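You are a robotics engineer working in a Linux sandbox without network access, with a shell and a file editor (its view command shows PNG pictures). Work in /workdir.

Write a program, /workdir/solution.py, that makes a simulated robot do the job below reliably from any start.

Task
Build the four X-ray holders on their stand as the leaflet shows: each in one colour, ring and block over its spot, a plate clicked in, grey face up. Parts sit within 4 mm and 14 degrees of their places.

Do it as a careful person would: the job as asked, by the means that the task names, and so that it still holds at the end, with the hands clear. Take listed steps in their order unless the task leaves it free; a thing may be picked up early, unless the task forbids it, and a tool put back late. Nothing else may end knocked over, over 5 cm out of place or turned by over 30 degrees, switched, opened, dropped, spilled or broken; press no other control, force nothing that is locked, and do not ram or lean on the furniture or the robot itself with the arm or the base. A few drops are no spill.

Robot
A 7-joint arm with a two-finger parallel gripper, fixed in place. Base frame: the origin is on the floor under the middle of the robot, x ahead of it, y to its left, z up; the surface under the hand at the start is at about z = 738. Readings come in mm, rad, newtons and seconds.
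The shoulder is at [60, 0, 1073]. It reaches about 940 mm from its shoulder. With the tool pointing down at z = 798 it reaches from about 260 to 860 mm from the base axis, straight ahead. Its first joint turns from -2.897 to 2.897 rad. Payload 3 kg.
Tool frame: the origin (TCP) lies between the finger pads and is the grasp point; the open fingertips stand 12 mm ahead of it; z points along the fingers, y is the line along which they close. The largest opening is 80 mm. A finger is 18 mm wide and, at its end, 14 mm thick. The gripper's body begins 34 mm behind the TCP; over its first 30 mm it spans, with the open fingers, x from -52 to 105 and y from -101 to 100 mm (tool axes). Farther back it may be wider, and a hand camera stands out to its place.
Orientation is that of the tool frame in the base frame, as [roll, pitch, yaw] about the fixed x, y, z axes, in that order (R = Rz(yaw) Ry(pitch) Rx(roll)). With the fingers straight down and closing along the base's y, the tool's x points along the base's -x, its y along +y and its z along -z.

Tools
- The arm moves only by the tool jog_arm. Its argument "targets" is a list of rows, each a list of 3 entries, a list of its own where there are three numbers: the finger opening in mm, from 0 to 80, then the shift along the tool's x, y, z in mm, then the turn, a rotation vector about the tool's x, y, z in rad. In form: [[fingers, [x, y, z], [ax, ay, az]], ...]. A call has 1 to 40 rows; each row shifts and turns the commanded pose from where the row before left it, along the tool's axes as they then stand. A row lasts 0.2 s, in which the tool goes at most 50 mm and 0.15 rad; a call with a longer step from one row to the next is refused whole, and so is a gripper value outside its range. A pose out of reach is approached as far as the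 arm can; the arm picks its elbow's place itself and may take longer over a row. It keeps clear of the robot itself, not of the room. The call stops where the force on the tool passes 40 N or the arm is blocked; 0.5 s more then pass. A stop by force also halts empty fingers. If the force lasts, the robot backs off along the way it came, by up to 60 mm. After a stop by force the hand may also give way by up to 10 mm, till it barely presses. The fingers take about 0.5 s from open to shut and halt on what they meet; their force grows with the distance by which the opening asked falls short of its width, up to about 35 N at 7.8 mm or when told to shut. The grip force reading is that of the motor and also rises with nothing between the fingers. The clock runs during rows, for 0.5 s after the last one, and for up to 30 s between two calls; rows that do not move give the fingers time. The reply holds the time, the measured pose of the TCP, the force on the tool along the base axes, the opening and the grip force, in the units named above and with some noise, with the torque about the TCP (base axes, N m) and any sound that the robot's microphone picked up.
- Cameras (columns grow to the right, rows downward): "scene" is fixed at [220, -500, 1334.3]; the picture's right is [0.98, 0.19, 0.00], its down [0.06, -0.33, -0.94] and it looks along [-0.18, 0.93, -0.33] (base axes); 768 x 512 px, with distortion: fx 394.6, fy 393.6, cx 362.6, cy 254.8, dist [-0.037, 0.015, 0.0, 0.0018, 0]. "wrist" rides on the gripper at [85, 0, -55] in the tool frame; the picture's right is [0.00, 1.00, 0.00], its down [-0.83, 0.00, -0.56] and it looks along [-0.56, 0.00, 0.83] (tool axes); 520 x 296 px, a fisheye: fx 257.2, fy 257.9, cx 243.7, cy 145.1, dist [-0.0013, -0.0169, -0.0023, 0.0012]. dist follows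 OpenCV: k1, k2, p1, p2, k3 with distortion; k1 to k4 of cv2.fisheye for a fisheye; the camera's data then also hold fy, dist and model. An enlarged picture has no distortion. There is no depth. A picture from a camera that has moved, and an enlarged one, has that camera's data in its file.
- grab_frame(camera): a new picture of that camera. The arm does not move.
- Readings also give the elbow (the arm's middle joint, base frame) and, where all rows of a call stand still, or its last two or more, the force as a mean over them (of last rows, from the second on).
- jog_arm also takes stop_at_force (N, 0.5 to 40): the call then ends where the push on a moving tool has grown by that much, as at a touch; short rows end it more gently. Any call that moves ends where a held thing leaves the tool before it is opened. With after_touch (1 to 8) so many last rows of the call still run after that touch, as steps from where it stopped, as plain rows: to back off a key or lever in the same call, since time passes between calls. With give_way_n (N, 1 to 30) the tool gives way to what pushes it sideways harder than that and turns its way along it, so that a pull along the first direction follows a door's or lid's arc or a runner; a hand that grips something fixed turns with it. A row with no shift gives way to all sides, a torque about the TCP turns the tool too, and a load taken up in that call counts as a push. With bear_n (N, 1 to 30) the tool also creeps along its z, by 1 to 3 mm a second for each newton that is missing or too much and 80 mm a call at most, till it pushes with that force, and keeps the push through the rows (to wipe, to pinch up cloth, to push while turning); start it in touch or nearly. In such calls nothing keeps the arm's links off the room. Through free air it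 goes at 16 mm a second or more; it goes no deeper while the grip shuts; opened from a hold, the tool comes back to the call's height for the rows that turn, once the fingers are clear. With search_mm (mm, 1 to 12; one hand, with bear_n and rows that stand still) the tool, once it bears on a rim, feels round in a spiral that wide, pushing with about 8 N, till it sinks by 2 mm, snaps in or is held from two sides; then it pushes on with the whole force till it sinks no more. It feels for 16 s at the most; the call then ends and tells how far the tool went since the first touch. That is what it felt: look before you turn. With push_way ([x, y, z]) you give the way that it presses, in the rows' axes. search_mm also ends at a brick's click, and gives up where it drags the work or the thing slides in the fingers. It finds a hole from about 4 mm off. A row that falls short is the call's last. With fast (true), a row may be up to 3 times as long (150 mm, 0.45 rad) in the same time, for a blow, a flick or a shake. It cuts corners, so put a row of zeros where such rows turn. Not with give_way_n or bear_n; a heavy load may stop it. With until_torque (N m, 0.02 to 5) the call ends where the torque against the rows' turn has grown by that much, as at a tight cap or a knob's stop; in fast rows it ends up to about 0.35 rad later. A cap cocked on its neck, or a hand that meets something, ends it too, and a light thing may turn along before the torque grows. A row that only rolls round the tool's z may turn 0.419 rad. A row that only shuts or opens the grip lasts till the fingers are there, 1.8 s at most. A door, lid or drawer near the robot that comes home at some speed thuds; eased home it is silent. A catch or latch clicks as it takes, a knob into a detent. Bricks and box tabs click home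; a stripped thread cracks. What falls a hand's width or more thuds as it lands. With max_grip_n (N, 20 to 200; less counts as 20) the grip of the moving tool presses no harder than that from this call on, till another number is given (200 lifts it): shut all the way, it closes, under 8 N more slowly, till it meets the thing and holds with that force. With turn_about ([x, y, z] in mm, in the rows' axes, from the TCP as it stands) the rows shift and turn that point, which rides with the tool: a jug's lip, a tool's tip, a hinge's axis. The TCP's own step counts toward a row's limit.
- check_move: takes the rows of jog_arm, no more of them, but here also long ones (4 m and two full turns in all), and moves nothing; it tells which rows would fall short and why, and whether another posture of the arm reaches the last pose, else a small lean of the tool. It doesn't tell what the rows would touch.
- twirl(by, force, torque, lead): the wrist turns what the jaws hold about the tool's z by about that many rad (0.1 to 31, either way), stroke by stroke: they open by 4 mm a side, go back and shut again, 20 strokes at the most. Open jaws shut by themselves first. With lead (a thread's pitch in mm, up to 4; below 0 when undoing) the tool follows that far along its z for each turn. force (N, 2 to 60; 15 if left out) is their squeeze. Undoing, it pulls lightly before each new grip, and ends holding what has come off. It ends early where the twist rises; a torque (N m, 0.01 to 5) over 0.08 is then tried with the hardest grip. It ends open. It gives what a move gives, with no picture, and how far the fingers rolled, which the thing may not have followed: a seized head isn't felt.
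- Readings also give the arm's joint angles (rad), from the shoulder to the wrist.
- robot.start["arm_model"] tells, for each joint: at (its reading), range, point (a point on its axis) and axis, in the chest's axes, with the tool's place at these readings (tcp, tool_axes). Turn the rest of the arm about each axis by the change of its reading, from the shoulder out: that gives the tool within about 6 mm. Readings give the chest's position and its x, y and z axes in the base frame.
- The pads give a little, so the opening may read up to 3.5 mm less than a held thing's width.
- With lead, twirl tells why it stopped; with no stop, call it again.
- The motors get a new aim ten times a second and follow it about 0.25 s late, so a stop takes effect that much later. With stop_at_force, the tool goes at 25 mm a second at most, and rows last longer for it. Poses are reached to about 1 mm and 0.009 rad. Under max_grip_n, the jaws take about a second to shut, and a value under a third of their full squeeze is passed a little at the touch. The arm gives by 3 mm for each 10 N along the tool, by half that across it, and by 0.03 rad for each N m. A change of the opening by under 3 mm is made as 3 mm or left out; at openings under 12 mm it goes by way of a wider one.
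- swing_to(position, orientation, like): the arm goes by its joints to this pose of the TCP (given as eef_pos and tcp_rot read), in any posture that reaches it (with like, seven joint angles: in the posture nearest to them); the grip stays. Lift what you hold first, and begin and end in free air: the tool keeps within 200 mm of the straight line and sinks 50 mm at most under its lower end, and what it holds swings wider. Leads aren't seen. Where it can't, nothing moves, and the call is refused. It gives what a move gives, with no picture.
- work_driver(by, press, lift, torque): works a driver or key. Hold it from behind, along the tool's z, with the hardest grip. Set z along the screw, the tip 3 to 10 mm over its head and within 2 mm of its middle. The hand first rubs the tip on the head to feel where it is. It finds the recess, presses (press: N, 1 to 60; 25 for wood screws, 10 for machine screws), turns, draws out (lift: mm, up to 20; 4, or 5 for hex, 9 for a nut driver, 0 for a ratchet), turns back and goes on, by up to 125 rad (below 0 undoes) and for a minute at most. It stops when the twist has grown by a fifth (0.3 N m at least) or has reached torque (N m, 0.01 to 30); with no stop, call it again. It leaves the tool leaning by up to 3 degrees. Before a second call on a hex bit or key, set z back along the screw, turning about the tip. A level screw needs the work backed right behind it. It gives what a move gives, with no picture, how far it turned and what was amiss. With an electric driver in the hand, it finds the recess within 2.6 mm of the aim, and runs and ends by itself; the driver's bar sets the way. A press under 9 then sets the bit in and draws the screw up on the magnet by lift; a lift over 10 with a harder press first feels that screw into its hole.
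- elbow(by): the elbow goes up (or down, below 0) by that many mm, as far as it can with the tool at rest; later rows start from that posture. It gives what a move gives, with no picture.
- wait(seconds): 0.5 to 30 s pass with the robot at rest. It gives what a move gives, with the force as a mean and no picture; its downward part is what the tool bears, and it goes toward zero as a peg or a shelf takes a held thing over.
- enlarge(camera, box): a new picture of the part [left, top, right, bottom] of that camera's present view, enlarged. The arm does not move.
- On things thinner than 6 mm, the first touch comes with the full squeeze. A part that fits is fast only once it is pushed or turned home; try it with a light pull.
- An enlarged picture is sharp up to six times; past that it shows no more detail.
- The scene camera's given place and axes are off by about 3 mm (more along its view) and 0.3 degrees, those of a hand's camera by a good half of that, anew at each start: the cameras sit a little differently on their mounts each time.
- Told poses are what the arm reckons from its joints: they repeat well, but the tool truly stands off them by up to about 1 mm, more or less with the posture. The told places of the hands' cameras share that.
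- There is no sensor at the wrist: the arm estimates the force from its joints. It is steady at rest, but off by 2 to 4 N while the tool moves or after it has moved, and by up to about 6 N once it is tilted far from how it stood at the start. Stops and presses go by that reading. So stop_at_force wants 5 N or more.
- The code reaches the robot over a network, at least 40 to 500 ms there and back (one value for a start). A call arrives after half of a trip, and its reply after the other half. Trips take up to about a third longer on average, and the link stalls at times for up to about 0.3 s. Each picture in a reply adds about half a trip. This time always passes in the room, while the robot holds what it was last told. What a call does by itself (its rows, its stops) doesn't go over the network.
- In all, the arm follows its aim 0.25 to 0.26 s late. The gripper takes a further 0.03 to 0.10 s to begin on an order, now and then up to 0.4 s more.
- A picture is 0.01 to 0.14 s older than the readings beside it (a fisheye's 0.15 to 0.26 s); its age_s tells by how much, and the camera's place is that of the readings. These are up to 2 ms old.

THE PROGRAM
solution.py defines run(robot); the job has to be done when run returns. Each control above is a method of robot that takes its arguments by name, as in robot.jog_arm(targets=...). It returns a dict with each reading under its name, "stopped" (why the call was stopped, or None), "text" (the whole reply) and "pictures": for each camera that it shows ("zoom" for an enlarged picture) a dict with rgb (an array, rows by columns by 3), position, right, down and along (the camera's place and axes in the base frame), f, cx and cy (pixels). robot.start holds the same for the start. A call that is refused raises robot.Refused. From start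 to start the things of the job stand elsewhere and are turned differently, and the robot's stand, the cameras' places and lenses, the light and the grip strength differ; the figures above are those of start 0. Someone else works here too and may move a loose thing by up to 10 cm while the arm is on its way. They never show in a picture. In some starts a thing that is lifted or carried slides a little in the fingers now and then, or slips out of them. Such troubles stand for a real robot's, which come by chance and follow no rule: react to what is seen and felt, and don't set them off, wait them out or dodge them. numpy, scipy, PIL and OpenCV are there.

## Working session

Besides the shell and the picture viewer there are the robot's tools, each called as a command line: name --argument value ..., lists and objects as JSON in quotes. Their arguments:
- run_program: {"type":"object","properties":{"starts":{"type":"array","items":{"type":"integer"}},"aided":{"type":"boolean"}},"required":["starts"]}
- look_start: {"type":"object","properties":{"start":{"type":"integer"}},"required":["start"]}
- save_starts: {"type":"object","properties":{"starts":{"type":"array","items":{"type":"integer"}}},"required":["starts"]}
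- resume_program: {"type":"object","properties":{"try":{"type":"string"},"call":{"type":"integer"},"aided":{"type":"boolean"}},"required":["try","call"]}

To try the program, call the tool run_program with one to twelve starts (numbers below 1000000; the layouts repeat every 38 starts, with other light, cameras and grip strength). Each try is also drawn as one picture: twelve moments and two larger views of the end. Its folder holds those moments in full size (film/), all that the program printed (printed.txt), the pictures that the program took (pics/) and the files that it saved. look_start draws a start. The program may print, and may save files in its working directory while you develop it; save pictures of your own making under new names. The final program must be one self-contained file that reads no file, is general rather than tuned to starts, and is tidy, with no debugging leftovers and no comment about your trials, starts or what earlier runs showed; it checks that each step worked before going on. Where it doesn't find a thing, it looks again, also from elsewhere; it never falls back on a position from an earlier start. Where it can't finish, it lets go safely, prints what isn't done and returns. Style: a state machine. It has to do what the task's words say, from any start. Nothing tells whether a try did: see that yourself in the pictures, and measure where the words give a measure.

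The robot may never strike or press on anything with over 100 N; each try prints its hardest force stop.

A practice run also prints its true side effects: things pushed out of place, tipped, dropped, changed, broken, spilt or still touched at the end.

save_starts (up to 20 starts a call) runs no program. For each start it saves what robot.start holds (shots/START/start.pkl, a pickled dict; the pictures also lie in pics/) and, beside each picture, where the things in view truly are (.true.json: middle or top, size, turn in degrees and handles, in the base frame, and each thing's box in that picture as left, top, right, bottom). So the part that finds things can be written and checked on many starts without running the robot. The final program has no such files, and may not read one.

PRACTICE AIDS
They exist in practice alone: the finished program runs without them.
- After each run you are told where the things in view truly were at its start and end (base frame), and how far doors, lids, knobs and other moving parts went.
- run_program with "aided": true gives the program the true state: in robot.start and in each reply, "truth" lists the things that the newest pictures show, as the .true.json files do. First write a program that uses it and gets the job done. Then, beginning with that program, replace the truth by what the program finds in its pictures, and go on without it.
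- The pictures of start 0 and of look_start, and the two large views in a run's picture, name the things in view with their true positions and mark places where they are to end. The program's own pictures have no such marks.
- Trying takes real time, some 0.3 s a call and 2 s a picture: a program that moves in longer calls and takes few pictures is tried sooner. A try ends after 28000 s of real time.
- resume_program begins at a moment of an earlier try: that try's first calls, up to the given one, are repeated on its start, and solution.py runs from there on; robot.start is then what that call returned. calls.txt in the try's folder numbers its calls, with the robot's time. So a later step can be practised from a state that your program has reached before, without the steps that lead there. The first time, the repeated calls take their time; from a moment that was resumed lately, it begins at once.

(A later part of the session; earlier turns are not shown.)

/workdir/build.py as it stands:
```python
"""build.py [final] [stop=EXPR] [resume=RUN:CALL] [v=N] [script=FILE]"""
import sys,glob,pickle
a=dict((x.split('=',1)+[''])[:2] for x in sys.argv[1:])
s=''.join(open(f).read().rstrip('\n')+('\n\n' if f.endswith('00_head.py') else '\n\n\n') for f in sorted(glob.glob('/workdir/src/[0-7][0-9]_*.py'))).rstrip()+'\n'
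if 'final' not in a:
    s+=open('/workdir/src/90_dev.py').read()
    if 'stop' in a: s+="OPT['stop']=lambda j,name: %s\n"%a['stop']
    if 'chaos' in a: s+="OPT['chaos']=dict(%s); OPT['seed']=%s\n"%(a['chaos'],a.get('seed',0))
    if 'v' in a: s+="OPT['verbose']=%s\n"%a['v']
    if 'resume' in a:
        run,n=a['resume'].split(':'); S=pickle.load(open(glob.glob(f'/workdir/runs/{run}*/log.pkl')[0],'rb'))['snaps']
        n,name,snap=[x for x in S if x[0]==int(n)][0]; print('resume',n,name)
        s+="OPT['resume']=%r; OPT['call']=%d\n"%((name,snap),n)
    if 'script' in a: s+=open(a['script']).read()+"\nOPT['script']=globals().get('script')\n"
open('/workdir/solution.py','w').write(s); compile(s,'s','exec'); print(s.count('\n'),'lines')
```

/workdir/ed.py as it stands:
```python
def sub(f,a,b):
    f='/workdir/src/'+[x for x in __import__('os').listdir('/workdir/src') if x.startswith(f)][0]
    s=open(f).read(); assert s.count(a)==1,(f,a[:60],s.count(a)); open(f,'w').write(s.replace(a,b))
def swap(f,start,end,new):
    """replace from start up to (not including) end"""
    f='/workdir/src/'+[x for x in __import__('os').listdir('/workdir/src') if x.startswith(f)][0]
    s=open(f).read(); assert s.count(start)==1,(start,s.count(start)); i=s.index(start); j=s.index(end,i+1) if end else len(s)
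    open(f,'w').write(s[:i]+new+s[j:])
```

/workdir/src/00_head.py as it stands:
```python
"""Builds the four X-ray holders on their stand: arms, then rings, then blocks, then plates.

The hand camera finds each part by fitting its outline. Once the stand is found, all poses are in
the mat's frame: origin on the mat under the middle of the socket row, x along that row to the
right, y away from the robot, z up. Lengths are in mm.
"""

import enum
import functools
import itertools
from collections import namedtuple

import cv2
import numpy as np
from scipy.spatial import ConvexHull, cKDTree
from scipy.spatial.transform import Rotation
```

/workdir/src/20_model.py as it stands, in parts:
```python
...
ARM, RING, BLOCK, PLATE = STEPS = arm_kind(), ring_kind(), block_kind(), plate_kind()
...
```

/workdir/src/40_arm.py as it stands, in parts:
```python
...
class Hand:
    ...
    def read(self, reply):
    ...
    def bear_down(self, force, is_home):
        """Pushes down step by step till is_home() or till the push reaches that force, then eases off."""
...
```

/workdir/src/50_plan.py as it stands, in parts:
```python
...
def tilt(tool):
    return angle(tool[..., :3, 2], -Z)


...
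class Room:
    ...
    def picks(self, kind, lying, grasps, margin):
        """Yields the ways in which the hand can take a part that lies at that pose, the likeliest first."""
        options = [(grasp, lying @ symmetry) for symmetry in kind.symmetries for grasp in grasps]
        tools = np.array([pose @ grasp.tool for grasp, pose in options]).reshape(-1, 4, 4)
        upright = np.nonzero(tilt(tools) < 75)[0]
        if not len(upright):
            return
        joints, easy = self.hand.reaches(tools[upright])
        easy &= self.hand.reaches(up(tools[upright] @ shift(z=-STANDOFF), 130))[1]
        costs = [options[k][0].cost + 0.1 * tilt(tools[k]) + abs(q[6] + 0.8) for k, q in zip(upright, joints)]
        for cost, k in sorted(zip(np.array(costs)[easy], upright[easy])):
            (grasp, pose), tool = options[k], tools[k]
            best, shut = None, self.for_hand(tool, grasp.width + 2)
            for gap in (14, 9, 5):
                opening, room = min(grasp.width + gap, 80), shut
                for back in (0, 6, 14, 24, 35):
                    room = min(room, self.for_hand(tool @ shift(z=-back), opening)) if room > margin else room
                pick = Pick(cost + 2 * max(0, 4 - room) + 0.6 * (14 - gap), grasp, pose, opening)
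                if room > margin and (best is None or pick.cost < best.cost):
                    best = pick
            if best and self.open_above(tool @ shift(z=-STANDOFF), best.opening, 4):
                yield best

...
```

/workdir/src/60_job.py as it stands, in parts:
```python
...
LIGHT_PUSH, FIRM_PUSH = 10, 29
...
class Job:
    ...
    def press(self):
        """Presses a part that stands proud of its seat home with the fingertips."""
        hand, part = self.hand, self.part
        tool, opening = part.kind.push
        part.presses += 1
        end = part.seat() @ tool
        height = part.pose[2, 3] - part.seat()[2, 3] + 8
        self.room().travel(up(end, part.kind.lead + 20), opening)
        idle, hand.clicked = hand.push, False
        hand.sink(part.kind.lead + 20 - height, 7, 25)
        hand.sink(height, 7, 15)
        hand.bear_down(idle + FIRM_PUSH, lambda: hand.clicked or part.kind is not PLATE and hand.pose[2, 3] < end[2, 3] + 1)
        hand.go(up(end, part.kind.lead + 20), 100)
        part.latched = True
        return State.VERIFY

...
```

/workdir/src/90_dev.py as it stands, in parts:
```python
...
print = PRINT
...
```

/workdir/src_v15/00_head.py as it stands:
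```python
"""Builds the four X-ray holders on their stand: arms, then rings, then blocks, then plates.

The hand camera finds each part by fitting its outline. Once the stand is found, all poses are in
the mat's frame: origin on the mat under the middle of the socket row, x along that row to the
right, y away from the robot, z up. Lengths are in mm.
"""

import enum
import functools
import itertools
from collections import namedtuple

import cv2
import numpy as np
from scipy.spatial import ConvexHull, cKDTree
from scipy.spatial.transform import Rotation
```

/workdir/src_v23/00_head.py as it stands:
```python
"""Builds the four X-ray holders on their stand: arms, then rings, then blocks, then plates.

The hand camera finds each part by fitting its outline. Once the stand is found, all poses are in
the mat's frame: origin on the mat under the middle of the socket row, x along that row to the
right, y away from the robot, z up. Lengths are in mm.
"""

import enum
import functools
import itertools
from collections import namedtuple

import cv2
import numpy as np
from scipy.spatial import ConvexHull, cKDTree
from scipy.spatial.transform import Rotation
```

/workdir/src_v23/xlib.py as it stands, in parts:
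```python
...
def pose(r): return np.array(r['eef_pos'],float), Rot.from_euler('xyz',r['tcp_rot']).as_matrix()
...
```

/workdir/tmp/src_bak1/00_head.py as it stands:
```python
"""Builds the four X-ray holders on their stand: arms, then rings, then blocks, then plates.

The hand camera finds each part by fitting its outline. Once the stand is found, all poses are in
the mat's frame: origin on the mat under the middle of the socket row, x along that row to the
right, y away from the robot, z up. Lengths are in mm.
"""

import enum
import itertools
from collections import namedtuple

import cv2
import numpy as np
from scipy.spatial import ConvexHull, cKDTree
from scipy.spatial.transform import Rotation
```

run_program --starts '[6,7,8,9]' --aided true

```text
start 6: the program ran to its end; ended at 1174 s after 780 calls; force stops 0; side effects: none; picture: runs/025_start6/film.png
truly, at the start (base frame, mm): teal collared arm middle [476.0, 511.0, 820.0], turned -41.0 degrees; teal aiming ring middle [746.0, 429.0, 767.0], turned -41.0 degrees; teal holder block middle [741.0, 193.0, 759.0], turned 23.0 degrees; orange collared arm middle [427.0, 455.0, 820.0], turned -41.0 degrees; orange aiming ring middle [366.0, 761.0, 767.0], turned 165.0 degrees; orange holder block middle [653.0, 338.0, 764.0], turned -148.0 degrees; purple collared arm middle [427.0, 554.0, 820.0], turned -41.0 degrees; purple aiming ring middle [811.0, 291.0, 765.0], turned -136.0 degrees; purple holder block middle [279.0, 533.0, 764.0], turned -108.0 degrees; green collared arm middle [378.0, 497.0, 820.0], turned -41.0 degrees; green aiming ring middle [432.0, 701.0, 767.0], turned -41.0 degrees; green holder block middle [254.0, 628.0, 764.0], turned -64.0 degrees; sleeved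 plate middle [544.0, 452.0, 768.0], turned -41.0 degrees; sleeved plate middle [492.0, 392.0, 768.0], turned -41.0 degrees; sleeved plate middle [601.0, 403.0, 768.0], turned -41.0 degrees; sleeved plate middle [549.0, 343.0, 768.0], turned -41.0 degrees
truly, at the end (base frame, mm): teal collared arm middle [513.0, 655.0, 834.0], turned -41.0 degrees; teal aiming ring middle [493.0, 632.0, 832.0], turned -41.0 degrees; teal holder block middle [495.0, 634.0, 892.0], turned -41.0 degrees; orange collared arm middle [572.0, 604.0, 834.0], turned -41.0 degrees; orange aiming ring middle [552.0, 581.0, 832.0], turned -41.0 degrees; orange holder block middle [553.0, 583.0, 892.0], turned -41.0 degrees; purple collared arm middle [631.0, 553.0, 834.0], turned -131.0 degrees; purple aiming ring middle [611.0, 530.0, 832.0], turned -41.0 degrees; purple holder block middle [613.0, 531.0, 892.0], turned -41.0 degrees; green collared arm middle [690.0, 502.0, 834.0], turned -41.0 degrees; green aiming ring middle [670.0, 479.0, 832.0], turned -41.0 degrees; green holder block middle [672.0, 480.0, 892.0], turned -41.0 degrees; sleeved plate middle [607.0, 524.0, 908.0], turned -41.0 degrees; sleeved plate middle [489.0, 627.0, 908.0], turned -41.0 degrees; sleeved plate middle [666.0, 473.0, 908.0], turned -41.0 degrees; sleeved plate middle [547.0, 576.0, 908.0], turned -41.0 degrees
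All four holders are built.

start 7: the program ran to its end; ended at 1152 s after 724 calls; force stops 0; side effects: none; picture: runs/025_start7/film.png
truly, at the start (base frame, mm): teal collared arm middle [395.0, 461.0, 813.0], turned -38.0 degrees; teal aiming ring middle [642.0, 348.0, 760.0], turned 175.0 degrees; teal holder block middle [633.0, 210.0, 757.0], turned -144.0 degrees; orange collared arm middle [349.0, 402.0, 813.0], turned -38.0 degrees; orange aiming ring middle [283.0, 533.0, 760.0], turned -123.0 degrees; orange holder block middle [541.0, 244.0, 757.0], turned 172.0 degrees; purple collared arm middle [345.0, 501.0, 813.0], turned -38.0 degrees; purple aiming ring middle [763.0, 355.0, 760.0], turned -38.0 degrees; purple holder block middle [218.0, 639.0, 757.0], turned -112.0 degrees; green collared arm middle [298.0, 443.0, 813.0], turned -38.0 degrees; green aiming ring middle [343.0, 649.0, 760.0], turned -38.0 degrees; green holder block middle [151.0, 526.0, 757.0], turned -147.0 degrees; sleeved plate middle [466.0, 405.0, 761.0], turned -38.0 degrees; sleeved plate middle [416.0, 342.0, 761.0], turned -38.0 degrees; sleeved plate middle [525.0, 358.0, 761.0], turned -38.0 degrees; sleeved plate middle [475.0, 296.0, 761.0], turned -38.0 degrees
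truly, at the end (base frame, mm): teal collared arm middle [425.0, 607.0, 827.0], turned -38.0 degrees; teal aiming ring middle [406.0, 583.0, 826.0], turned -38.0 degrees; teal holder block middle [407.0, 585.0, 886.0], turned -39.0 degrees; orange collared arm middle [486.0, 558.0, 827.0], turned -38.0 degrees; orange aiming ring middle [467.0, 534.0, 826.0], turned -38.0 degrees; orange holder block middle [469.0, 536.0, 886.0], turned -38.0 degrees; purple collared arm middle [548.0, 509.0, 827.0], turned -38.0 degrees; purple aiming ring middle [528.0, 486.0, 826.0], turned -38.0 degrees; purple holder block middle [530.0, 488.0, 886.0], turned -38.0 degrees; green collared arm middle [609.0, 461.0, 827.0], turned -128.0 degrees; green aiming ring middle [590.0, 437.0, 826.0], turned -38.0 degrees; green holder block middle [591.0, 439.0, 886.0], turned -38.0 degrees; sleeved plate middle [524.0, 480.0, 901.0], turned -38.0 degrees; sleeved plate middle [401.0, 578.0, 901.0], turned -38.0 degrees; sleeved plate middle [586.0, 431.0, 901.0], turned -38.0 degrees; sleeved plate middle [463.0, 529.0, 901.0], turned -38.0 degrees
GRASP, the teal holder's ring: it has moved
All four holders are built.

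start 8: the program ran to its end; ended at 1395 s after 751 calls; force stops 0; side effects: none; picture: runs/025_start8/film.png
truly, at the start (base frame, mm): teal collared arm middle [530.0, 339.0, 818.0], turned -52.0 degrees; teal aiming ring middle [780.0, 207.0, 764.0], turned -52.0 degrees; teal holder block middle [906.0, 64.0, 751.0], turned 9.0 degrees; orange collared arm middle [471.0, 292.0, 818.0], turned -52.0 degrees; orange aiming ring middle [355.0, 386.0, 764.0], turned -53.0 degrees; orange holder block middle [695.0, 146.0, 761.0], turned 127.0 degrees; purple collared arm middle [490.0, 390.0, 818.0], turned -52.0 degrees; purple aiming ring middle [719.0, 59.0, 764.0], turned -144.0 degrees; purple holder block middle [465.0, 449.0, 761.0], turned 75.0 degrees; green collared arm middle [431.0, 343.0, 818.0], turned -52.0 degrees; green aiming ring middle [505.0, 607.0, 764.0], turned 18.0 degrees; green holder block middle [419.0, 538.0, 761.0], turned 25.0 degrees; sleeved plate middle [586.0, 268.0, 766.0], turned -52.0 degrees; sleeved plate middle [523.0, 219.0, 766.0], turned -52.0 degrees; sleeved plate middle [632.0, 209.0, 766.0], turned -52.0 degrees; sleeved plate middle [570.0, 160.0, 766.0], turned -52.0 degrees
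truly, at the end (base frame, mm): teal collared arm middle [593.0, 474.0, 832.0], turned -52.0 degrees; teal aiming ring middle [569.0, 455.0, 830.0], turned -52.0 degrees; teal holder block middle [570.0, 456.0, 890.0], turned -52.0 degrees; orange collared arm middle [641.0, 413.0, 832.0], turned -52.0 degrees; orange aiming ring middle [617.0, 393.0, 830.0], turned -52.0 degrees; orange holder block middle [618.0, 396.0, 890.0], turned -52.0 degrees; purple collared arm middle [690.0, 351.0, 832.0], turned -52.0 degrees; purple aiming ring middle [665.0, 332.0, 830.0], turned -52.0 degrees; purple holder block middle [667.0, 333.0, 890.0], turned -52.0 degrees; green collared arm middle [738.0, 290.0, 832.0], turned -52.0 degrees; green aiming ring middle [713.0, 271.0, 830.0], turned -52.0 degrees; green holder block middle [715.0, 272.0, 890.0], turned -52.0 degrees; sleeved plate middle [660.0, 327.0, 906.0], turned -52.0 degrees; sleeved plate middle [563.0, 451.0, 906.0], turned -51.0 degrees; sleeved plate middle [708.0, 267.0, 906.0], turned -52.0 degrees; sleeved plate middle [611.0, 390.0, 906.0], turned -52.0 degrees
All four holders are built.

start 9: the program ran to its end; ended at 1142 s after 740 calls; force stops 0; side effects: none; picture: runs/025_start9/film.png
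truly, at the start (base frame, mm): teal collared arm middle [454.0, 404.0, 805.0], turned -42.0 degrees; teal aiming ring middle [723.0, 319.0, 752.0], turned -42.0 degrees; teal holder block middle [834.0, 174.0, 739.0], turned -13.0 degrees; orange collared arm middle [404.0, 348.0, 805.0], turned -42.0 degrees; orange aiming ring middle [343.0, 655.0, 752.0], turned -42.0 degrees; orange holder block middle [637.0, 226.0, 767.0], turned -42.0 degrees; purple collared arm middle [405.0, 447.0, 805.0], turned -42.0 degrees; purple aiming ring middle [601.0, 105.0, 752.0], turned -105.0 degrees; purple holder block middle [252.0, 534.0, 749.0], turned -77.0 degrees; green collared arm middle [356.0, 391.0, 805.0], turned -42.0 degrees; green aiming ring middle [411.0, 594.0, 752.0], turned -42.0 degrees; green holder block middle [226.0, 440.0, 749.0], turned 8.0 degrees; sleeved plate middle [521.0, 344.0, 753.0], turned -42.0 degrees; sleeved plate middle [468.0, 284.0, 753.0], turned -42.0 degrees; sleeved plate middle [578.0, 295.0, 753.0], turned -42.0 degrees; sleeved plate middle [525.0, 235.0, 753.0], turned -42.0 degrees
truly, at the end (base frame, mm): teal collared arm middle [492.0, 547.0, 819.0], turned -41.0 degrees; teal aiming ring middle [471.0, 525.0, 817.0], turned -42.0 degrees; teal holder block middle [473.0, 526.0, 877.0], turned -42.0 degrees; orange collared arm middle [550.0, 496.0, 819.0], turned -41.0 degrees; orange aiming ring middle [530.0, 473.0, 817.0], turned -41.0 degrees; orange holder block middle [531.0, 475.0, 877.0], turned -41.0 degrees; purple collared arm middle [609.0, 444.0, 819.0], turned -41.0 degrees; purple aiming ring middle [588.0, 421.0, 817.0], turned -41.0 degrees; purple holder block middle [590.0, 423.0, 877.0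], turned -41.0 degrees; green collared arm middle [667.0, 393.0, 819.0], turned -42.0 degrees; green aiming ring middle [646.0, 370.0, 817.0], turned -42.0 degrees; green holder block middle [648.0, 372.0, 877.0], turned -42.0 degrees; sleeved plate middle [584.0, 416.0, 893.0], turned -42.0 degrees; sleeved plate middle [467.0, 519.0, 893.0], turned -42.0 degrees; sleeved plate middle [641.0, 365.0, 893.0], turned -42.0 degrees; sleeved plate middle [525.0, 468.0, 893.0], turned -41.0 degrees
GRASP, the teal holder's ring: it has moved
All four holders are built.
```

```bash
cd /workdir; cat > st.sh <<'E'
#!/bin/bash
# compact state sequence of a run
python3 - "$1" <<'P'
import re,sys,glob
t=open(glob.glob(f'/workdir/runs/{sys.argv[1]}*/detail.txt')[0]).read(); last=None; out=''
for l in t.split('\n'):
    m=re.match(r"([A-Z_]+) (?:the (\w+) holder's (\w+))? ?calls (\d+)-(\d+)",l)
    if m:
        if m.group(2,3)!=last: out+='\n%s %s #%s:'%m.group(2,3,4); last=m.group(2,3)
        out+=' '+m.group(1)
    elif l.startswith('!!'): out+=' <<'+l[3:].strip().split(': ')[-1][:70]+'>>'
out=out.replace(' LOCATE PLAN GRASP CARRY ALIGN INSERT VERIFY',' ok').replace(' LOCATE PLAN GRASP LAY_DOWN',' relay')
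print(re.sub(r'(: ok)\n',r'\1; ',out))
P
E
chmod +x st.sh; for s in 6 7 8 9; do ./st.sh 025_start$s; done; grep -A3 "^PLAN.*arm" runs/025_start6/detail.txt | grep pick; grep -B12 -A12 "has moved" runs/025_start9/detail.txt
```

```text
None None #0: FIND_STAND CALIBRATE SURVEY
orange arm #73: ok; green arm #106: ok; teal arm #139: ok; purple arm #186: ok; purple ring #219: relay ok
green ring #275: relay ok
orange ring #330: relay ok
teal ring #385: relay ok
purple block #440: relay ok
teal block #494: ok; green block #528: ok; orange block #561: ok; orange plate #602: ok; teal plate #641: ok; purple plate #677: ok; green plate #716: ok INSPECT PARK <<All four holders are built.>>

None None #0: FIND_STAND CALIBRATE SURVEY
orange arm #73: ok; green arm #106: ok; teal arm #139: ok; purple arm #172: ok; orange ring #205: ok; teal ring #238: LOCATE PLAN GRASP <<it has moved>> RECOVER ok
green ring #288: relay ok
purple ring #343: ok; green block #376: relay ok
orange block #430: relay ok
teal block #484: ok; purple block #518: ok; teal plate #552: ok; orange plate #587: ok; green plate #622: ok; purple plate #660: ok; green plate #699: INSPECT PARK <<All four holders are built.>>

None None #0: FIND_STAND CALIBRATE SURVEY
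orange arm #76: ok; green arm #109: ok; teal arm #142: ok; purple arm #175: ok; orange ring #208: ok; purple ring #242: ok; teal ring #275: relay ok
green ring #330: relay ok
orange block #385: ok; purple block #418: relay ok
green block #473: ok; teal block #507: LOCATE PLAN SHOVE relay ok
orange plate #581: ok; teal plate #618: ok; purple plate #654: ok; green plate #690: ok INSPECT PARK <<All four holders are built.>>

None None #0: FIND_STAND CALIBRATE SURVEY
green arm #73: ok; orange arm #106: ok; purple arm #139: ok; teal arm #172: ok; purple ring #205: ok; teal ring #238: LOCATE PLAN GRASP <<it has moved>> RECOVER LOCATE SURVEY
green ring #289: relay ok
orange ring #345: ok; teal ring #378: ok; green block #411: ok; purple block #446: ok; orange block #480: ok; teal block #513: ok; teal plate #546: ok; orange plate #584: ok; purple plate #620: ok; green plate #655: ok PRESS VERIFY INSPECT PARK <<All four holders are built.>>
    pick cost 2.7 opening 18 tilt 18 pad [  0.   -1.1 112.3] dir [ 0.    0.31 -0.95] tumble False
    pick cost 2.8 opening 18 tilt 18 pad [  0.   -1.1 112.3] dir [ 0.    0.31 -0.95] tumble False
    pick cost 2.6 opening 18 tilt 18 pad [  0.   -1.1 112.3] dir [ 0.    0.31 -0.95] tumble False
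    pick cost 2.8 opening 18 tilt 18 pad [  0.   -1.1 112.3] dir [ 0.    0.31 -0.95] tumble False
    fit purple arm pics [58, 59] x1 share 0.83 n192 [38.73 -0.05 14.04] r[ 0.4 -0.2  0. ]
    fit purple ring pics [58, 59] x1 share 0.95 n416 [38.46  0.35 67.02] r[ 1.8 -0.5 -0.3]
    TRUTH [ 38.2 -30.6  74.8] tilt 3 mine [ 38.2 -30.4  75. ]
LOCATE the teal holder's ring calls 238-244 t386 cpu 2.9
    fit teal ring pics [61, 60] x5 share 0.90 n432 [207.56  11.73  -0.7 ] r[-0.7  0.8  0.3]
    fit teal ring pics [61] x8 share 0.96 n216 [207.93  12.23  -0.79] r[ 0.2 -0.1  0. ]
    fit teal ring pics [60] x7 share 0.93 n220 [207.48  11.6   -0.46] r[ 0.7 -0.1  0.1]
    TRUTH [206.9 -17.7   9.8] tilt 0 mine [207.9 -18.6   9. ]
PLAN the teal holder's ring calls 244-244 t386 cpu 1.0
    pick cost 18.7 opening 20 tilt 0 pad [-24.1 -49.9   9. ] dir [ 0.  0. -1.] tumble True
GRASP the teal holder's ring calls 244-247 t394 cpu 0.1
    fit teal ring pics [62] x1 share 0.00 n212 [207.69  11.84   0.  ] r[-0.   0.   0.3]
!! GRASP, the teal holder's ring: it has moved
RECOVER the teal holder's ring calls 247-249 t397 cpu 0.0
LOCATE the teal holder's ring calls 249-255 t404 cpu 0.2
    fit teal ring pics [64, 63] x1 share 0.00 n429 [207.69  11.84   0.  ] r[-0.   0.   0.3]
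    TRUTH [302.3 -10.9   9.7] tilt 0 mine None
SURVEY the teal holder's ring calls 255-289 t460 cpu 7.9
    fit teal block pics [65, 66, 67] x3 share 0.82 n266 [369.66 -26.71  -7.92] r[27.2  7.4 28. ]
    fit light plate pics [65, 66, 67] x4 share 1.00 n308 [  39.91 -213.87   11.19] r[-0.  0. -0.]
    fit orange ring pics [65, 66, 67] x1 share 0.69 n259 [-300.18   12.89   -0.  ] r[-0.   0.   0.1]
    fit orange block pics [65, 66, 67] x1 share 0.82 n492 [ 204.59 -117.91    5.76] r[ 1.  -0.3 -0. ]
    fit purple block pics [65, 66, 67] x1 share 0.65 n292 [-268.88 -142.      2.86] r[ 28.1  -9.  -34.8]
    fit green ring pics [65, 66, 67] x3 share 0.92 n414 [-207.61   11.33   -0.91] r[ 0.5 -0.6  0.1]
    fit green block pics [65, 66, 67] x3 share 0.84 n462 [-268.79 -236.5     3.72] r[27.4 13.  48.5]
```

View /workdir/runs/025_start6/film.png

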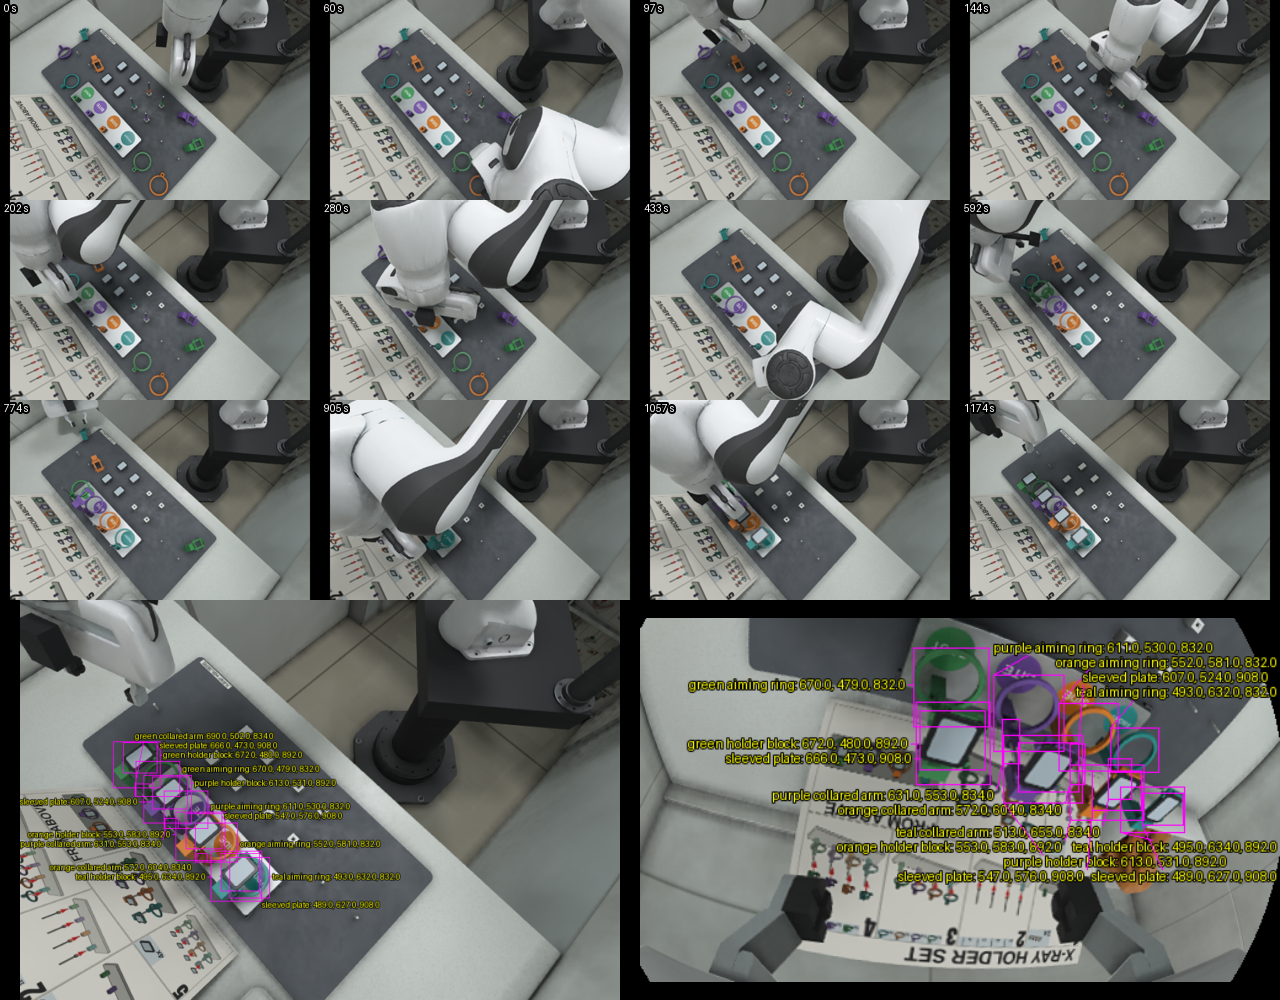

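```bash
cd /workdir && grep -A28 "^ALIGN the green holder's plate" runs/025_start9/detail.txt | cut -c1-190; grep -B8 -A8 "^SHOVE" runs/025_start8/detail.txt | cut -c1-170; grep -h -B2 "^INSERT.*plate" runs/025_start[678]/detail.txt | grep "#" | cut -c1-200
```

```text
ALIGN the green holder's plate calls 672-679 t1042 cpu 0.2
    fit light plate pics [153] x1 share 1.00 n154 [114.18 -37.71 177.03] r[ 1.8 -1.1 -0.1]
    fit green block pics [153] x1 share 0.96 n155 [115.34  -0.94 116.96] r[ 1.7 -0.9  0. ]
    fit light plate pics [154] x1 share 1.00 n154 [114.16 -37.82 163.38] r[ 1.7 -1.1 -0. ]
    fit green block pics [154] x1 share 0.94 n87 [115.36  -0.92 116.95] r[ 1.7 -0.9  0. ]
    held vs grasp [-0.17  0.47 -0.22] r[ 0.1  0.1 -0.1] seat [114.84 -37.92 150.47] r[ 1.7 -0.9  0. ] now [114.94 -38.35 156.47] r[ 1.8 -1.  -0. ]
    TRUTH [114.3 -38.2 156.8] tilt 2 mine [114.9 -38.3 156.5]
    #680 jog_arm t1043.8 at [114.9 -39.1 157.2] F[0.  0.1 3.1] w32.5  
    #681 jog_arm t1044.9 at [115.1 -38.8 156.3] F[ 0.2 -0.4  5.7] w32.5  
    #682 jog_arm t1046.0 at [115.4 -38.6 155.5] F[ 0.6 -2.2  8.7] w32.5  
    #683 jog_arm t1047.1 at [115.2 -38.7 155.1] F[ 0.5 -3.3 12. ] w32.5  
    #684 jog_arm t1048.0 at [114.3 -39.2 156.5] F[ 1.6 -1.   3.8] w32.5  
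    #685 jog_arm t1049.6 at [114.9 -39.7 154.6] F[ 0.8 -0.8  0.1] w42.3  
    #686 jog_arm t1050.8 at [115.2 -39.  185.3] F[0.8 0.3 0.5] w42.3  
INSERT the green holder's plate calls 679-686 t1051 cpu 0.0
VERIFY the green holder's plate calls 686-698 t1070 cpu 1.1
    fit green arm pics [155, 156] x7 share 0.72 n151 [112.5    2.69  28.99] r[3.  2.6 0.1]
    fit green arm pics [157, 158] x1 share 0.83 n66 [116.63  -0.09  14.  ] r[ 0.2 -0.1  0.1]
    fit green ring pics [157, 158] x1 share 0.94 n331 [116.39   0.1   66.94] r[ 2.4 -1.1 -0.3]
    fit green block pics [157, 158] x1 share 0.87 n277 [116.2   -0.77 116.7 ] r[ 1.8 -0.7 -0.7]
    fit light plate pics [157, 158] x1 share 1.00 n308 [115.04 -37.98 151.62] r[ 2.1 -1.3  0.1]
    TRUTH [114.3 -38.2 151.8] tilt 2 mine [115.  -38.  151.6]
    #699 swing_to t1073.0 at [115.3 -37.9 188.7] F[ 1.2 -0.8  0.3] w80.0  
    #700 jog_arm t1076.9 at [114.9 -38.  188.7] F[ 1.2 -0.6  0.4] w0.0  
    #701 jog_arm t1078.6 at [114.9 -38.5 173.2] F[ 1.  -1.4  1.2] w0.0  
    #702 jog_arm t1080.3 at [115.7 -38.  165.4] F[ 0.5 -1.   4.5] w0.0  
    #703 jog_arm t1081.4 at [115.8 -37.7 165. ] F[ 1.2 -1.2  5.7] w0.0  
    #704 jog_arm t1082.5 at [115.9 -37.4 165.6] F[-0.2 -3.1 11.8] w0.0  
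    #705 jog_arm t1083.6 at [116.1 -37.6 165.4] F[ 0.3 -4.1 15.8] w0.0  
    fit green ring pics [112, 113] x1 share 0.90 n413 [116.18   0.49  66.66] r[ 2.9  0.3 -0.2]
    fit green block pics [112, 113] x1 share 0.97 n412 [116.49  -0.04 116.6 ] r[2.4 0.4 0.2]
    TRUTH [117.7 -27.8 134.5] tilt 2 mine [116.7 -28.1 134.4]
LOCATE the teal holder's block calls 507-513 t954 cpu 0.2
    fit teal block pics [115, 114] x1 share 0.96 n506 [369.3   10.39  -7.99] r[26.  15.5 59.1]
    TRUTH [398.6  -6.   -4.5] tilt 29 mine [398.1  -5.8  -3.9]
PLAN the teal holder's block calls 513-513 t954 cpu 0.6
    pick cost 7.6 opening 36 tilt 17 pad [ 0.   1.7 24.4] dir [ 0.   -0.21 -0.98] tumble False
SHOVE the teal holder's block calls 513-519 t983 cpu 13.8
LOCATE the teal holder's block calls 519-532 t1005 cpu 1.8
    fit teal block pics [117, 116] x2 share 0.98 n497 [368.29 -37.56  -8.18] r[25.1 17.7 68.5]
    fit teal block pics [117] x8 share 0.96 n237 [368.45 -38.06  -7.98] r[24.7 17.7 68.6]
    fit teal block pics [119, 118] x1 share 0.98 n518 [368.46 -37.86  -7.83] r[25.2 17.8 68.5]
    TRUTH [400.4 -49.2  -4.5] tilt 29 mine [399.5 -49.1  -3.9]
PLAN the teal holder's block calls 532-532 t1005 cpu 0.4
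    pick cost 18.0 opening 36 tilt 25 pad [ 0.   3.8 23.1] dir [ 0.   -0.81 -0.59] tumble True
GRASP the teal holder's block calls 532-539 t1021 cpu 0.1
    #634 jog_arm t967.3 at [-38.5 -37.4 153.4] F[-0.1  1.2 -0.1] w42.4  
    #635 jog_arm t968.3 at [-38.2 -37.9 183.2] F[-0.5  0.5  0.4] w42.4  
    #670 jog_arm t1016.8 at [-116.8  -37.9  154.2] F[-1.8 -0.2 -0.4] w42.4  
    #671 jog_arm t1017.9 at [-115.8  -37.9  184. ] F[ 0.9  0.4 -1.4] w42.4  
    #709 jog_arm t1069.6 at [ 41.1 -37.8 152.7] F[-0.6  1.1  0.1] w42.4  
    #710 jog_arm t1070.7 at [ 40.9 -37.9 182.2] F[-0.   1.6 -1.2] w42.4  
    #748 jog_arm t1123.4 at [118.1 -37.3 152.5] F[-0.1 -1.9 -0.5] w42.4  
    #749 jog_arm t1124.4 at [118.1 -37.2 182.4] F[ 0.3 -0.2 -2.3] w42.4  
    #580 jog_arm t934.5 at [-117.7  -39.   156.4] F[0.1 0.1 0.1] w42.2  
    #581 jog_arm t935.6 at [-117.9  -38.8  186.6] F[-1.2 -0.9 -0.7] w42.2  
    #615 jog_arm t986.4 at [-38.7 -38.2 156.9] F[ 0.4 -1.1 -0.4] w42.2  
    #616 jog_arm t987.5 at [-38.9 -38.3 186.9] F[-0.7 -1.3 -1.5] w42.2  
    #653 jog_arm t1041.8 at [117.9 -39.  154.5] F[-0.5 -0.2 -1.6] w42.6  
    #654 jog_arm t1042.9 at [117.9 -37.6 182.6] F[ 0.4 -1.  -0.6] w42.6  
    #692 jog_arm t1098.1 at [ 39.5 -37.7 154.4] F[ 0.7 -1.6 -1.4] w42.6  
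    #693 jog_arm t1099.2 at [ 39.4 -37.8 183.5] F[ 0.3 -0.  -2. ] w42.6  
    #611 jog_arm t1145.2 at [-39.7 -37.9 154. ] F[ 0.3 -0.9 -0.6] w42.5  
    #612 jog_arm t1146.6 at [-39.9 -38.3 183.2] F[-0.7  0.7 -0.7] w42.5  
    #647 jog_arm t1206.9 at [-117.6  -39.2  154.1] F[-0.8  0.5 -0. ] w42.5  
    #648 jog_arm t1208.4 at [-117.6  -39.8  184.9] F[ 0.7  1.  -0.1] w42.5  
    #683 jog_arm t1268.8 at [ 39.9 -37.6 155.6] F[ 1.   0.3 -1.8] w42.5  
    #684 jog_arm t1270.2 at [ 39.9 -38.1 185.6] F[ 0.8  0.7 -0.7] w42.5  
    #719 jog_arm t1330.7 at [116.8 -38.  153.9] F[-0.7  0.3 -0.3] w42.5  
    #720 jog_arm t1332.1 at [117.3 -37.6 184.4] F[-0.2  1.  -0.1] w42.5  
```

```bash
cd /workdir && grep -A22 "#705 " runs/025_start9/detail.txt | cut -c1-190; for s in 6 9; do echo; awk '/^ALIGN.*plate/{f=1} /^VERIFY/{f=0} f' runs/025_start$s/detail.txt | grep -E "^ +#|held vs" | grep -v "w42"| cut -c1-170; done
```

```text
    #705 jog_arm t1083.6 at [116.1 -37.6 165.4] F[ 0.3 -4.1 15.8] w0.0  
    #706 jog_arm t1084.7 at [116.4 -37.4 165.2] F[ 0.3 -5.  19. ] w0.0  
    #707 jog_arm t1085.9 at [116.3 -37.2 162.3] F[ 1.  -4.8 17.7] w0.0  ['heard: snap']
    #708 jog_arm t1087.0 at [116.2 -38.2 164.2] F[-0.5 -0.7  3.4] w0.0  
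    #709 jog_arm t1088.1 at [115.9 -38.4 188.4] F[-0.5 -0.2 -0.4] w0.0  
PRESS the green holder's plate calls 698-709 t1088 cpu 0.1
VERIFY the green holder's plate calls 709-715 t1098 cpu 1.2
    fit green arm pics [159, 160] x7 share 0.79 n103 [116.92   0.38  14.36] r[ 0.9 -0.6  0.1]
    fit green ring pics [159, 160] x1 share 0.86 n415 [116.29   0.3   67.22] r[ 2.  -0.7 -0.3]
    fit green block pics [159, 160] x5 share 0.85 n241 [116.28  -0.32 116.54] r[ 1.6 -0.6 -0.2]
    fit light plate pics [159, 160] x1 share 1.00 n308 [115.54 -37.57 150.63] r[ 1.8 -0.8 -0.1]
    TRUTH [115.  -37.5 150.8] tilt 2 mine [115.5 -37.6 150.6]
INSPECT the green holder's plate calls 715-739 t1140 cpu 1.8
    fit teal arm pics [161, 162] x1 share 0.85 n104 [-117.17    0.05   14.01] r[ 0.  -0.1  0. ]
    fit teal ring pics [161, 162] x1 share 0.92 n413 [-117.36    0.6    66.94] r[ 1.7 -0.6 -0.3]
    fit teal block pics [161, 162] x1 share 0.91 n234 [-117.58   -0.38  116.71] r[1.5 0.  0. ]
    fit light plate pics [161, 162] x1 share 1.00 n308 [-117.48  -37.14  150.48] r[ 1.9 -0.3  0.1]
    fit orange arm pics [163, 164] x1 share 0.91 n106 [-39.43  -0.02  14.01] r[ 0.1 -0.1  0.1]
    fit orange ring pics [163, 164] x1 share 0.91 n414 [-39.37   0.48  66.83] r[ 1.7 -0.1 -0.1]
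    fit orange block pics [163, 164] x1 share 0.84 n233 [-39.55  -0.72 116.74] r[ 1.7  0.3 -0. ]
    fit light plate pics [163, 164] x1 share 0.99 n308 [-39.28 -37.52 150.42] r[2.1 0.1 0.3]
    fit purple arm pics [165, 166] x1 share 0.78 n107 [38.8  -0.07 14.01] r[0.2 0.  0. ]
    fit purple ring pics [165, 166] x1 share 0.89 n417 [38.74  0.28 66.94] r[ 2.  -0.2 -0.2]

    held vs grasp [ 0.17 -1.04 -0.37] r[ 0.1  0.3 -0.2] seat [-38.18 -38.21 149.18] r[ 2.4  0.4 -0. ] now [-38.22 -37.9  156.48] r[ 2.4  0.2 -0.2]
    #626 jog_arm t958.3 at [-38.7 -37.1 157.3] F[-0.6  0.4  0.9] w32.4 stopped in row 4: the force on the tool changed by as much as was asked; the commanded pose now lie
    #627 jog_arm t959.4 at [-38.7 -36.9 157.3] F[-0.5 -0.3  3.8] w32.4  
    #628 jog_arm t960.4 at [-38.8 -36.6 157.3] F[-0.5 -1.8  8.5] w32.4  
    #629 jog_arm t961.5 at [-38.3 -36.6 157.3] F[-0.2 -2.6 11.1] w32.4  
    #630 jog_arm t962.6 at [-39.  -36.3 157.3] F[ 0.2 -4.7 15.5] w32.4  
    #631 jog_arm t963.6 at [-38.6 -36.6 157.2] F[ 0.4 -5.2 18. ] w32.4  
    #632 jog_arm t964.8 at [-38.7 -36.1 153.2] F[ 0.3 -4.3 16.8] w32.4  ['heard: snap']
    #633 jog_arm t965.8 at [-38.6 -37.5 154.5] F[ 0.1 -0.7  2.1] w32.4  
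    held vs grasp [ 0.14 -0.84 -0.15] r[-0.2 -0.2 -0.1] seat [-116.28  -38.63  149.58] r[ 1.8  0.3 -0.1] now [-115.77  -38.15  156.71] r[ 1.6  0.1 -0.2]
    #665 jog_arm t1011.3 at [-116.2  -37.3  156.5] F[-1.2  0.   3.5] w32.4  
    #666 jog_arm t1012.4 at [-116.5  -38.   157. ] F[-0.5 -1.8  7. ] w32.4  
    #667 jog_arm t1013.4 at [-116.1  -37.7  157. ] F[-0.5 -2.6 10.5] w32.4  
    #668 jog_arm t1014.5 at [-116.5  -36.8  154.2] F[-0.9 -3.1 11.5] w32.4  ['heard: snap']
    #669 jog_arm t1015.3 at [-116.   -38.4  155.1] F[-1.7 -0.9  2. ] w32.4  
    held vs grasp [ 0.17 -0.34 -0.06] r[-0.3  0.1 -0.1] seat [ 41.12 -38.09 149.9 ] r[2.2 0.8 1.1] now [ 41.57 -38.17 157.03] r[2.2 0.8 1. ]
    #701 jog_arm t1060.7 at [ 40.9 -37.8 157.2] F[ 0.7 -1.1  0.7] w32.4 stopped in row 4: the force on the tool changed by as much as was asked; the commanded pose now li
    #702 jog_arm t1061.8 at [ 41.2 -37.7 156.5] F[ 0.6 -1.5  3.1] w32.4  
    #703 jog_arm t1062.8 at [ 40.8 -37.5 155.9] F[ 0.9 -1.8  5.8] w32.4  
    #704 jog_arm t1063.9 at [ 40.9 -37.2 157. ] F[-0.  -3.6 10.5] w32.4  
    #705 jog_arm t1065.0 at [ 41.2 -37.6 156.9] F[-0.2 -4.2 14.9] w32.4  
    #706 jog_arm t1066.0 at [ 41.  -37.1 157. ] F[ 0.3 -5.3 18.1] w32.4  
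    #707 jog_arm t1067.0 at [ 41.5 -37.5 152.4] F[-1.  -4.8 16.9] w32.4  ['heard: snap']
    #708 jog_arm t1068.1 at [ 40.6 -38.5 153.6] F[-0.8 -1.   4.3] w32.4  
    held vs grasp [ 0.17 -0.7   0.17] r[ 0.1  0.  -0.1] seat [118.01 -37.46 149.35] r[ 2.1  0.6 -0.2] now [118.39 -37.91 156.16] r[ 2.   0.6 -0.6]
    #740 jog_arm t1114.3 at [118.2 -37.3 156.8] F[-0.3 -0.5  0.1] w32.4 stopped in row 4: the force on the tool changed by as much as was asked; the commanded pose now li
    #741 jog_arm t1115.4 at [118.5 -36.9 156.8] F[-0.2 -1.5  4.3] w32.4  
    #742 jog_arm t1116.4 at [118.5 -36.9 156.7] F[-0.4 -2.3  7. ] w32.4  
    #743 jog_arm t1117.5 at [118.4 -36.6 156.7] F[-0.8 -3.5 11.7] w32.4  
    #744 jog_arm t1118.5 at [118.3 -36.6 156.7] F[-0.8 -4.3 14.7] w32.4  
    #745 jog_arm t1119.6 at [118.4 -36.4 156.7] F[-0.8 -5.2 17.6] w32.4  
    #746 jog_arm t1120.7 at [119.  -37.  152.5] F[-0.6 -5.8 16.1] w32.4  ['heard: snap']
    #747 jog_arm t1121.9 at [118.  -37.9 153.6] F[-0.1 -2.5  2.2] w32.4  

    held vs grasp [-0.16  0.13  0.35] r[-0.1 -0.2  0. ] seat [-117.83  -37.28  150.06] r[ 1.7 -0.3  0.2] now [-117.79  -37.04  157.26] r[ 1.8 -0.4  0.1]
    #570 jog_arm t889.4 at [-117.5  -37.4  157.1] F[-0.3 -1.5  5.3] w32.2  
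    #571 jog_arm t890.5 at [-117.7  -36.9  156.9] F[-0.2 -1.5  5.4] w32.2  
    #572 jog_arm t891.6 at [-117.3  -37.5  156.6] F[-0.2 -2.8 13.7] w32.2  
    #573 jog_arm t892.8 at [-117.4  -36.5  156.5] F[ 0.1 -4.2 17.9] w32.2  
    #574 jog_arm t893.9 at [-117.4  -37.1  155.1] F[ 0.2 -4.4 19.1] w32.2  
    #575 jog_arm t895.0 at [-117.4  -36.9  152.8] F[ 0.6  0.2 11.4] w32.2  ['heard: snap']
    #576 jog_arm t896.1 at [-117.4  -37.7  152. ] F[0.  1.5 0.7] w32.2  
    held vs grasp [-0.15  0.59 -0.28] r[ 0.2 -0.1 -0. ] seat [-39.27 -37.38 150.29] r[ 1.6  0.1 -0. ] now [-39.21 -37.26 157.53] r[1.5 0.  0.2]
    #608 jog_arm t943.3 at [-38.6 -37.9 156.9] F[ 0.6 -0.7  3.2] w32.5  
    #609 jog_arm t944.4 at [-39.5 -38.1 155.9] F[ 0.3 -1.2  6.2] w32.5  
    #610 jog_arm t945.5 at [-39.5 -38.  155.6] F[ 0.8 -2.2  8.8] w32.5  
    #611 jog_arm t946.6 at [-39.2 -37.5 154.8] F[-0.  -3.6 13.1] w32.5  
    #612 jog_arm t947.6 at [-39.3 -38.8 154.7] F[ 0.1 -1.2  0.7] w32.2  ['heard: snap']
    held vs grasp [-0.1   0.46 -0.1 ] r[ 0.1 -0.2  0.1] seat [ 38.88 -37.47 150.13] r[1.8 0.3 0. ] now [ 38.9  -37.26 156.9 ] r[ 1.7  0.2 -0.2]
    #644 jog_arm t994.3 at [ 39.1 -38.6 157.5] F[ 0.2 -0.2  4.1] w32.2  
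    #645 jog_arm t995.5 at [ 39.2 -37.9 157.2] F[ 0.3 -3.9 11.9] w32.2  
    #646 jog_arm t996.6 at [ 38.9 -38.  154.3] F[-0.2 -1.3  7.4] w32.2  ['heard: snap']
    #647 jog_arm t997.5 at [ 39.1 -38.1 154.9] F[ 0.4 -0.9  3.4] w32.2  
    held vs grasp [-0.17  0.47 -0.22] r[ 0.1  0.1 -0.1] seat [114.84 -37.92 150.47] r[ 1.7 -0.9  0. ] now [114.94 -38.35 156.47] r[ 1.8 -1.  -0. ]
    #680 jog_arm t1043.8 at [114.9 -39.1 157.2] F[0.  0.1 3.1] w32.5  
    #681 jog_arm t1044.9 at [115.1 -38.8 156.3] F[ 0.2 -0.4  5.7] w32.5  
    #682 jog_arm t1046.0 at [115.4 -38.6 155.5] F[ 0.6 -2.2  8.7] w32.5  
    #683 jog_arm t1047.1 at [115.2 -38.7 155.1] F[ 0.5 -3.3 12. ] w32.5  
    #684 jog_arm t1048.0 at [114.3 -39.2 156.5] F[ 1.6 -1.   3.8] w32.5  
```

```bash
cd /workdir && python3 - <<'E'
from ed import *
sub('50','''        costs = [options[k][0].cost + 0.1 * tilt(tools[k]) + abs(q[6] + 0.8) for k, q in zip(upright, joints)]
''','''        costs = [options[k][0].cost + 0.1 * tilt(tools[k]) + abs(q[6] + 0.8) + 4 * (k >= len(grasps))
                 for k, q in zip(upright, joints)]
''')
sub('60','''        hand.bear_down(idle + FIRM_PUSH, lambda: hand.clicked or part.kind is not PLATE and hand.pose[2, 3] < end[2, 3] + 1)
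''','''        hand.bear_down(idle + FIRM_PUSH + 2.5 * part.presses,
                       lambda: hand.clicked or part.kind is not PLATE and hand.pose[2, 3] < end[2, 3] + 1)
''')
sub('60','''        part.latched = True
''','''        part.latched |= hand.clicked or part.presses > 1
''')
E
python3 build.py chaos=arm=.25,ring=.25,block=.25,plate=.25 seed=1
```

```text
1799 lines
```

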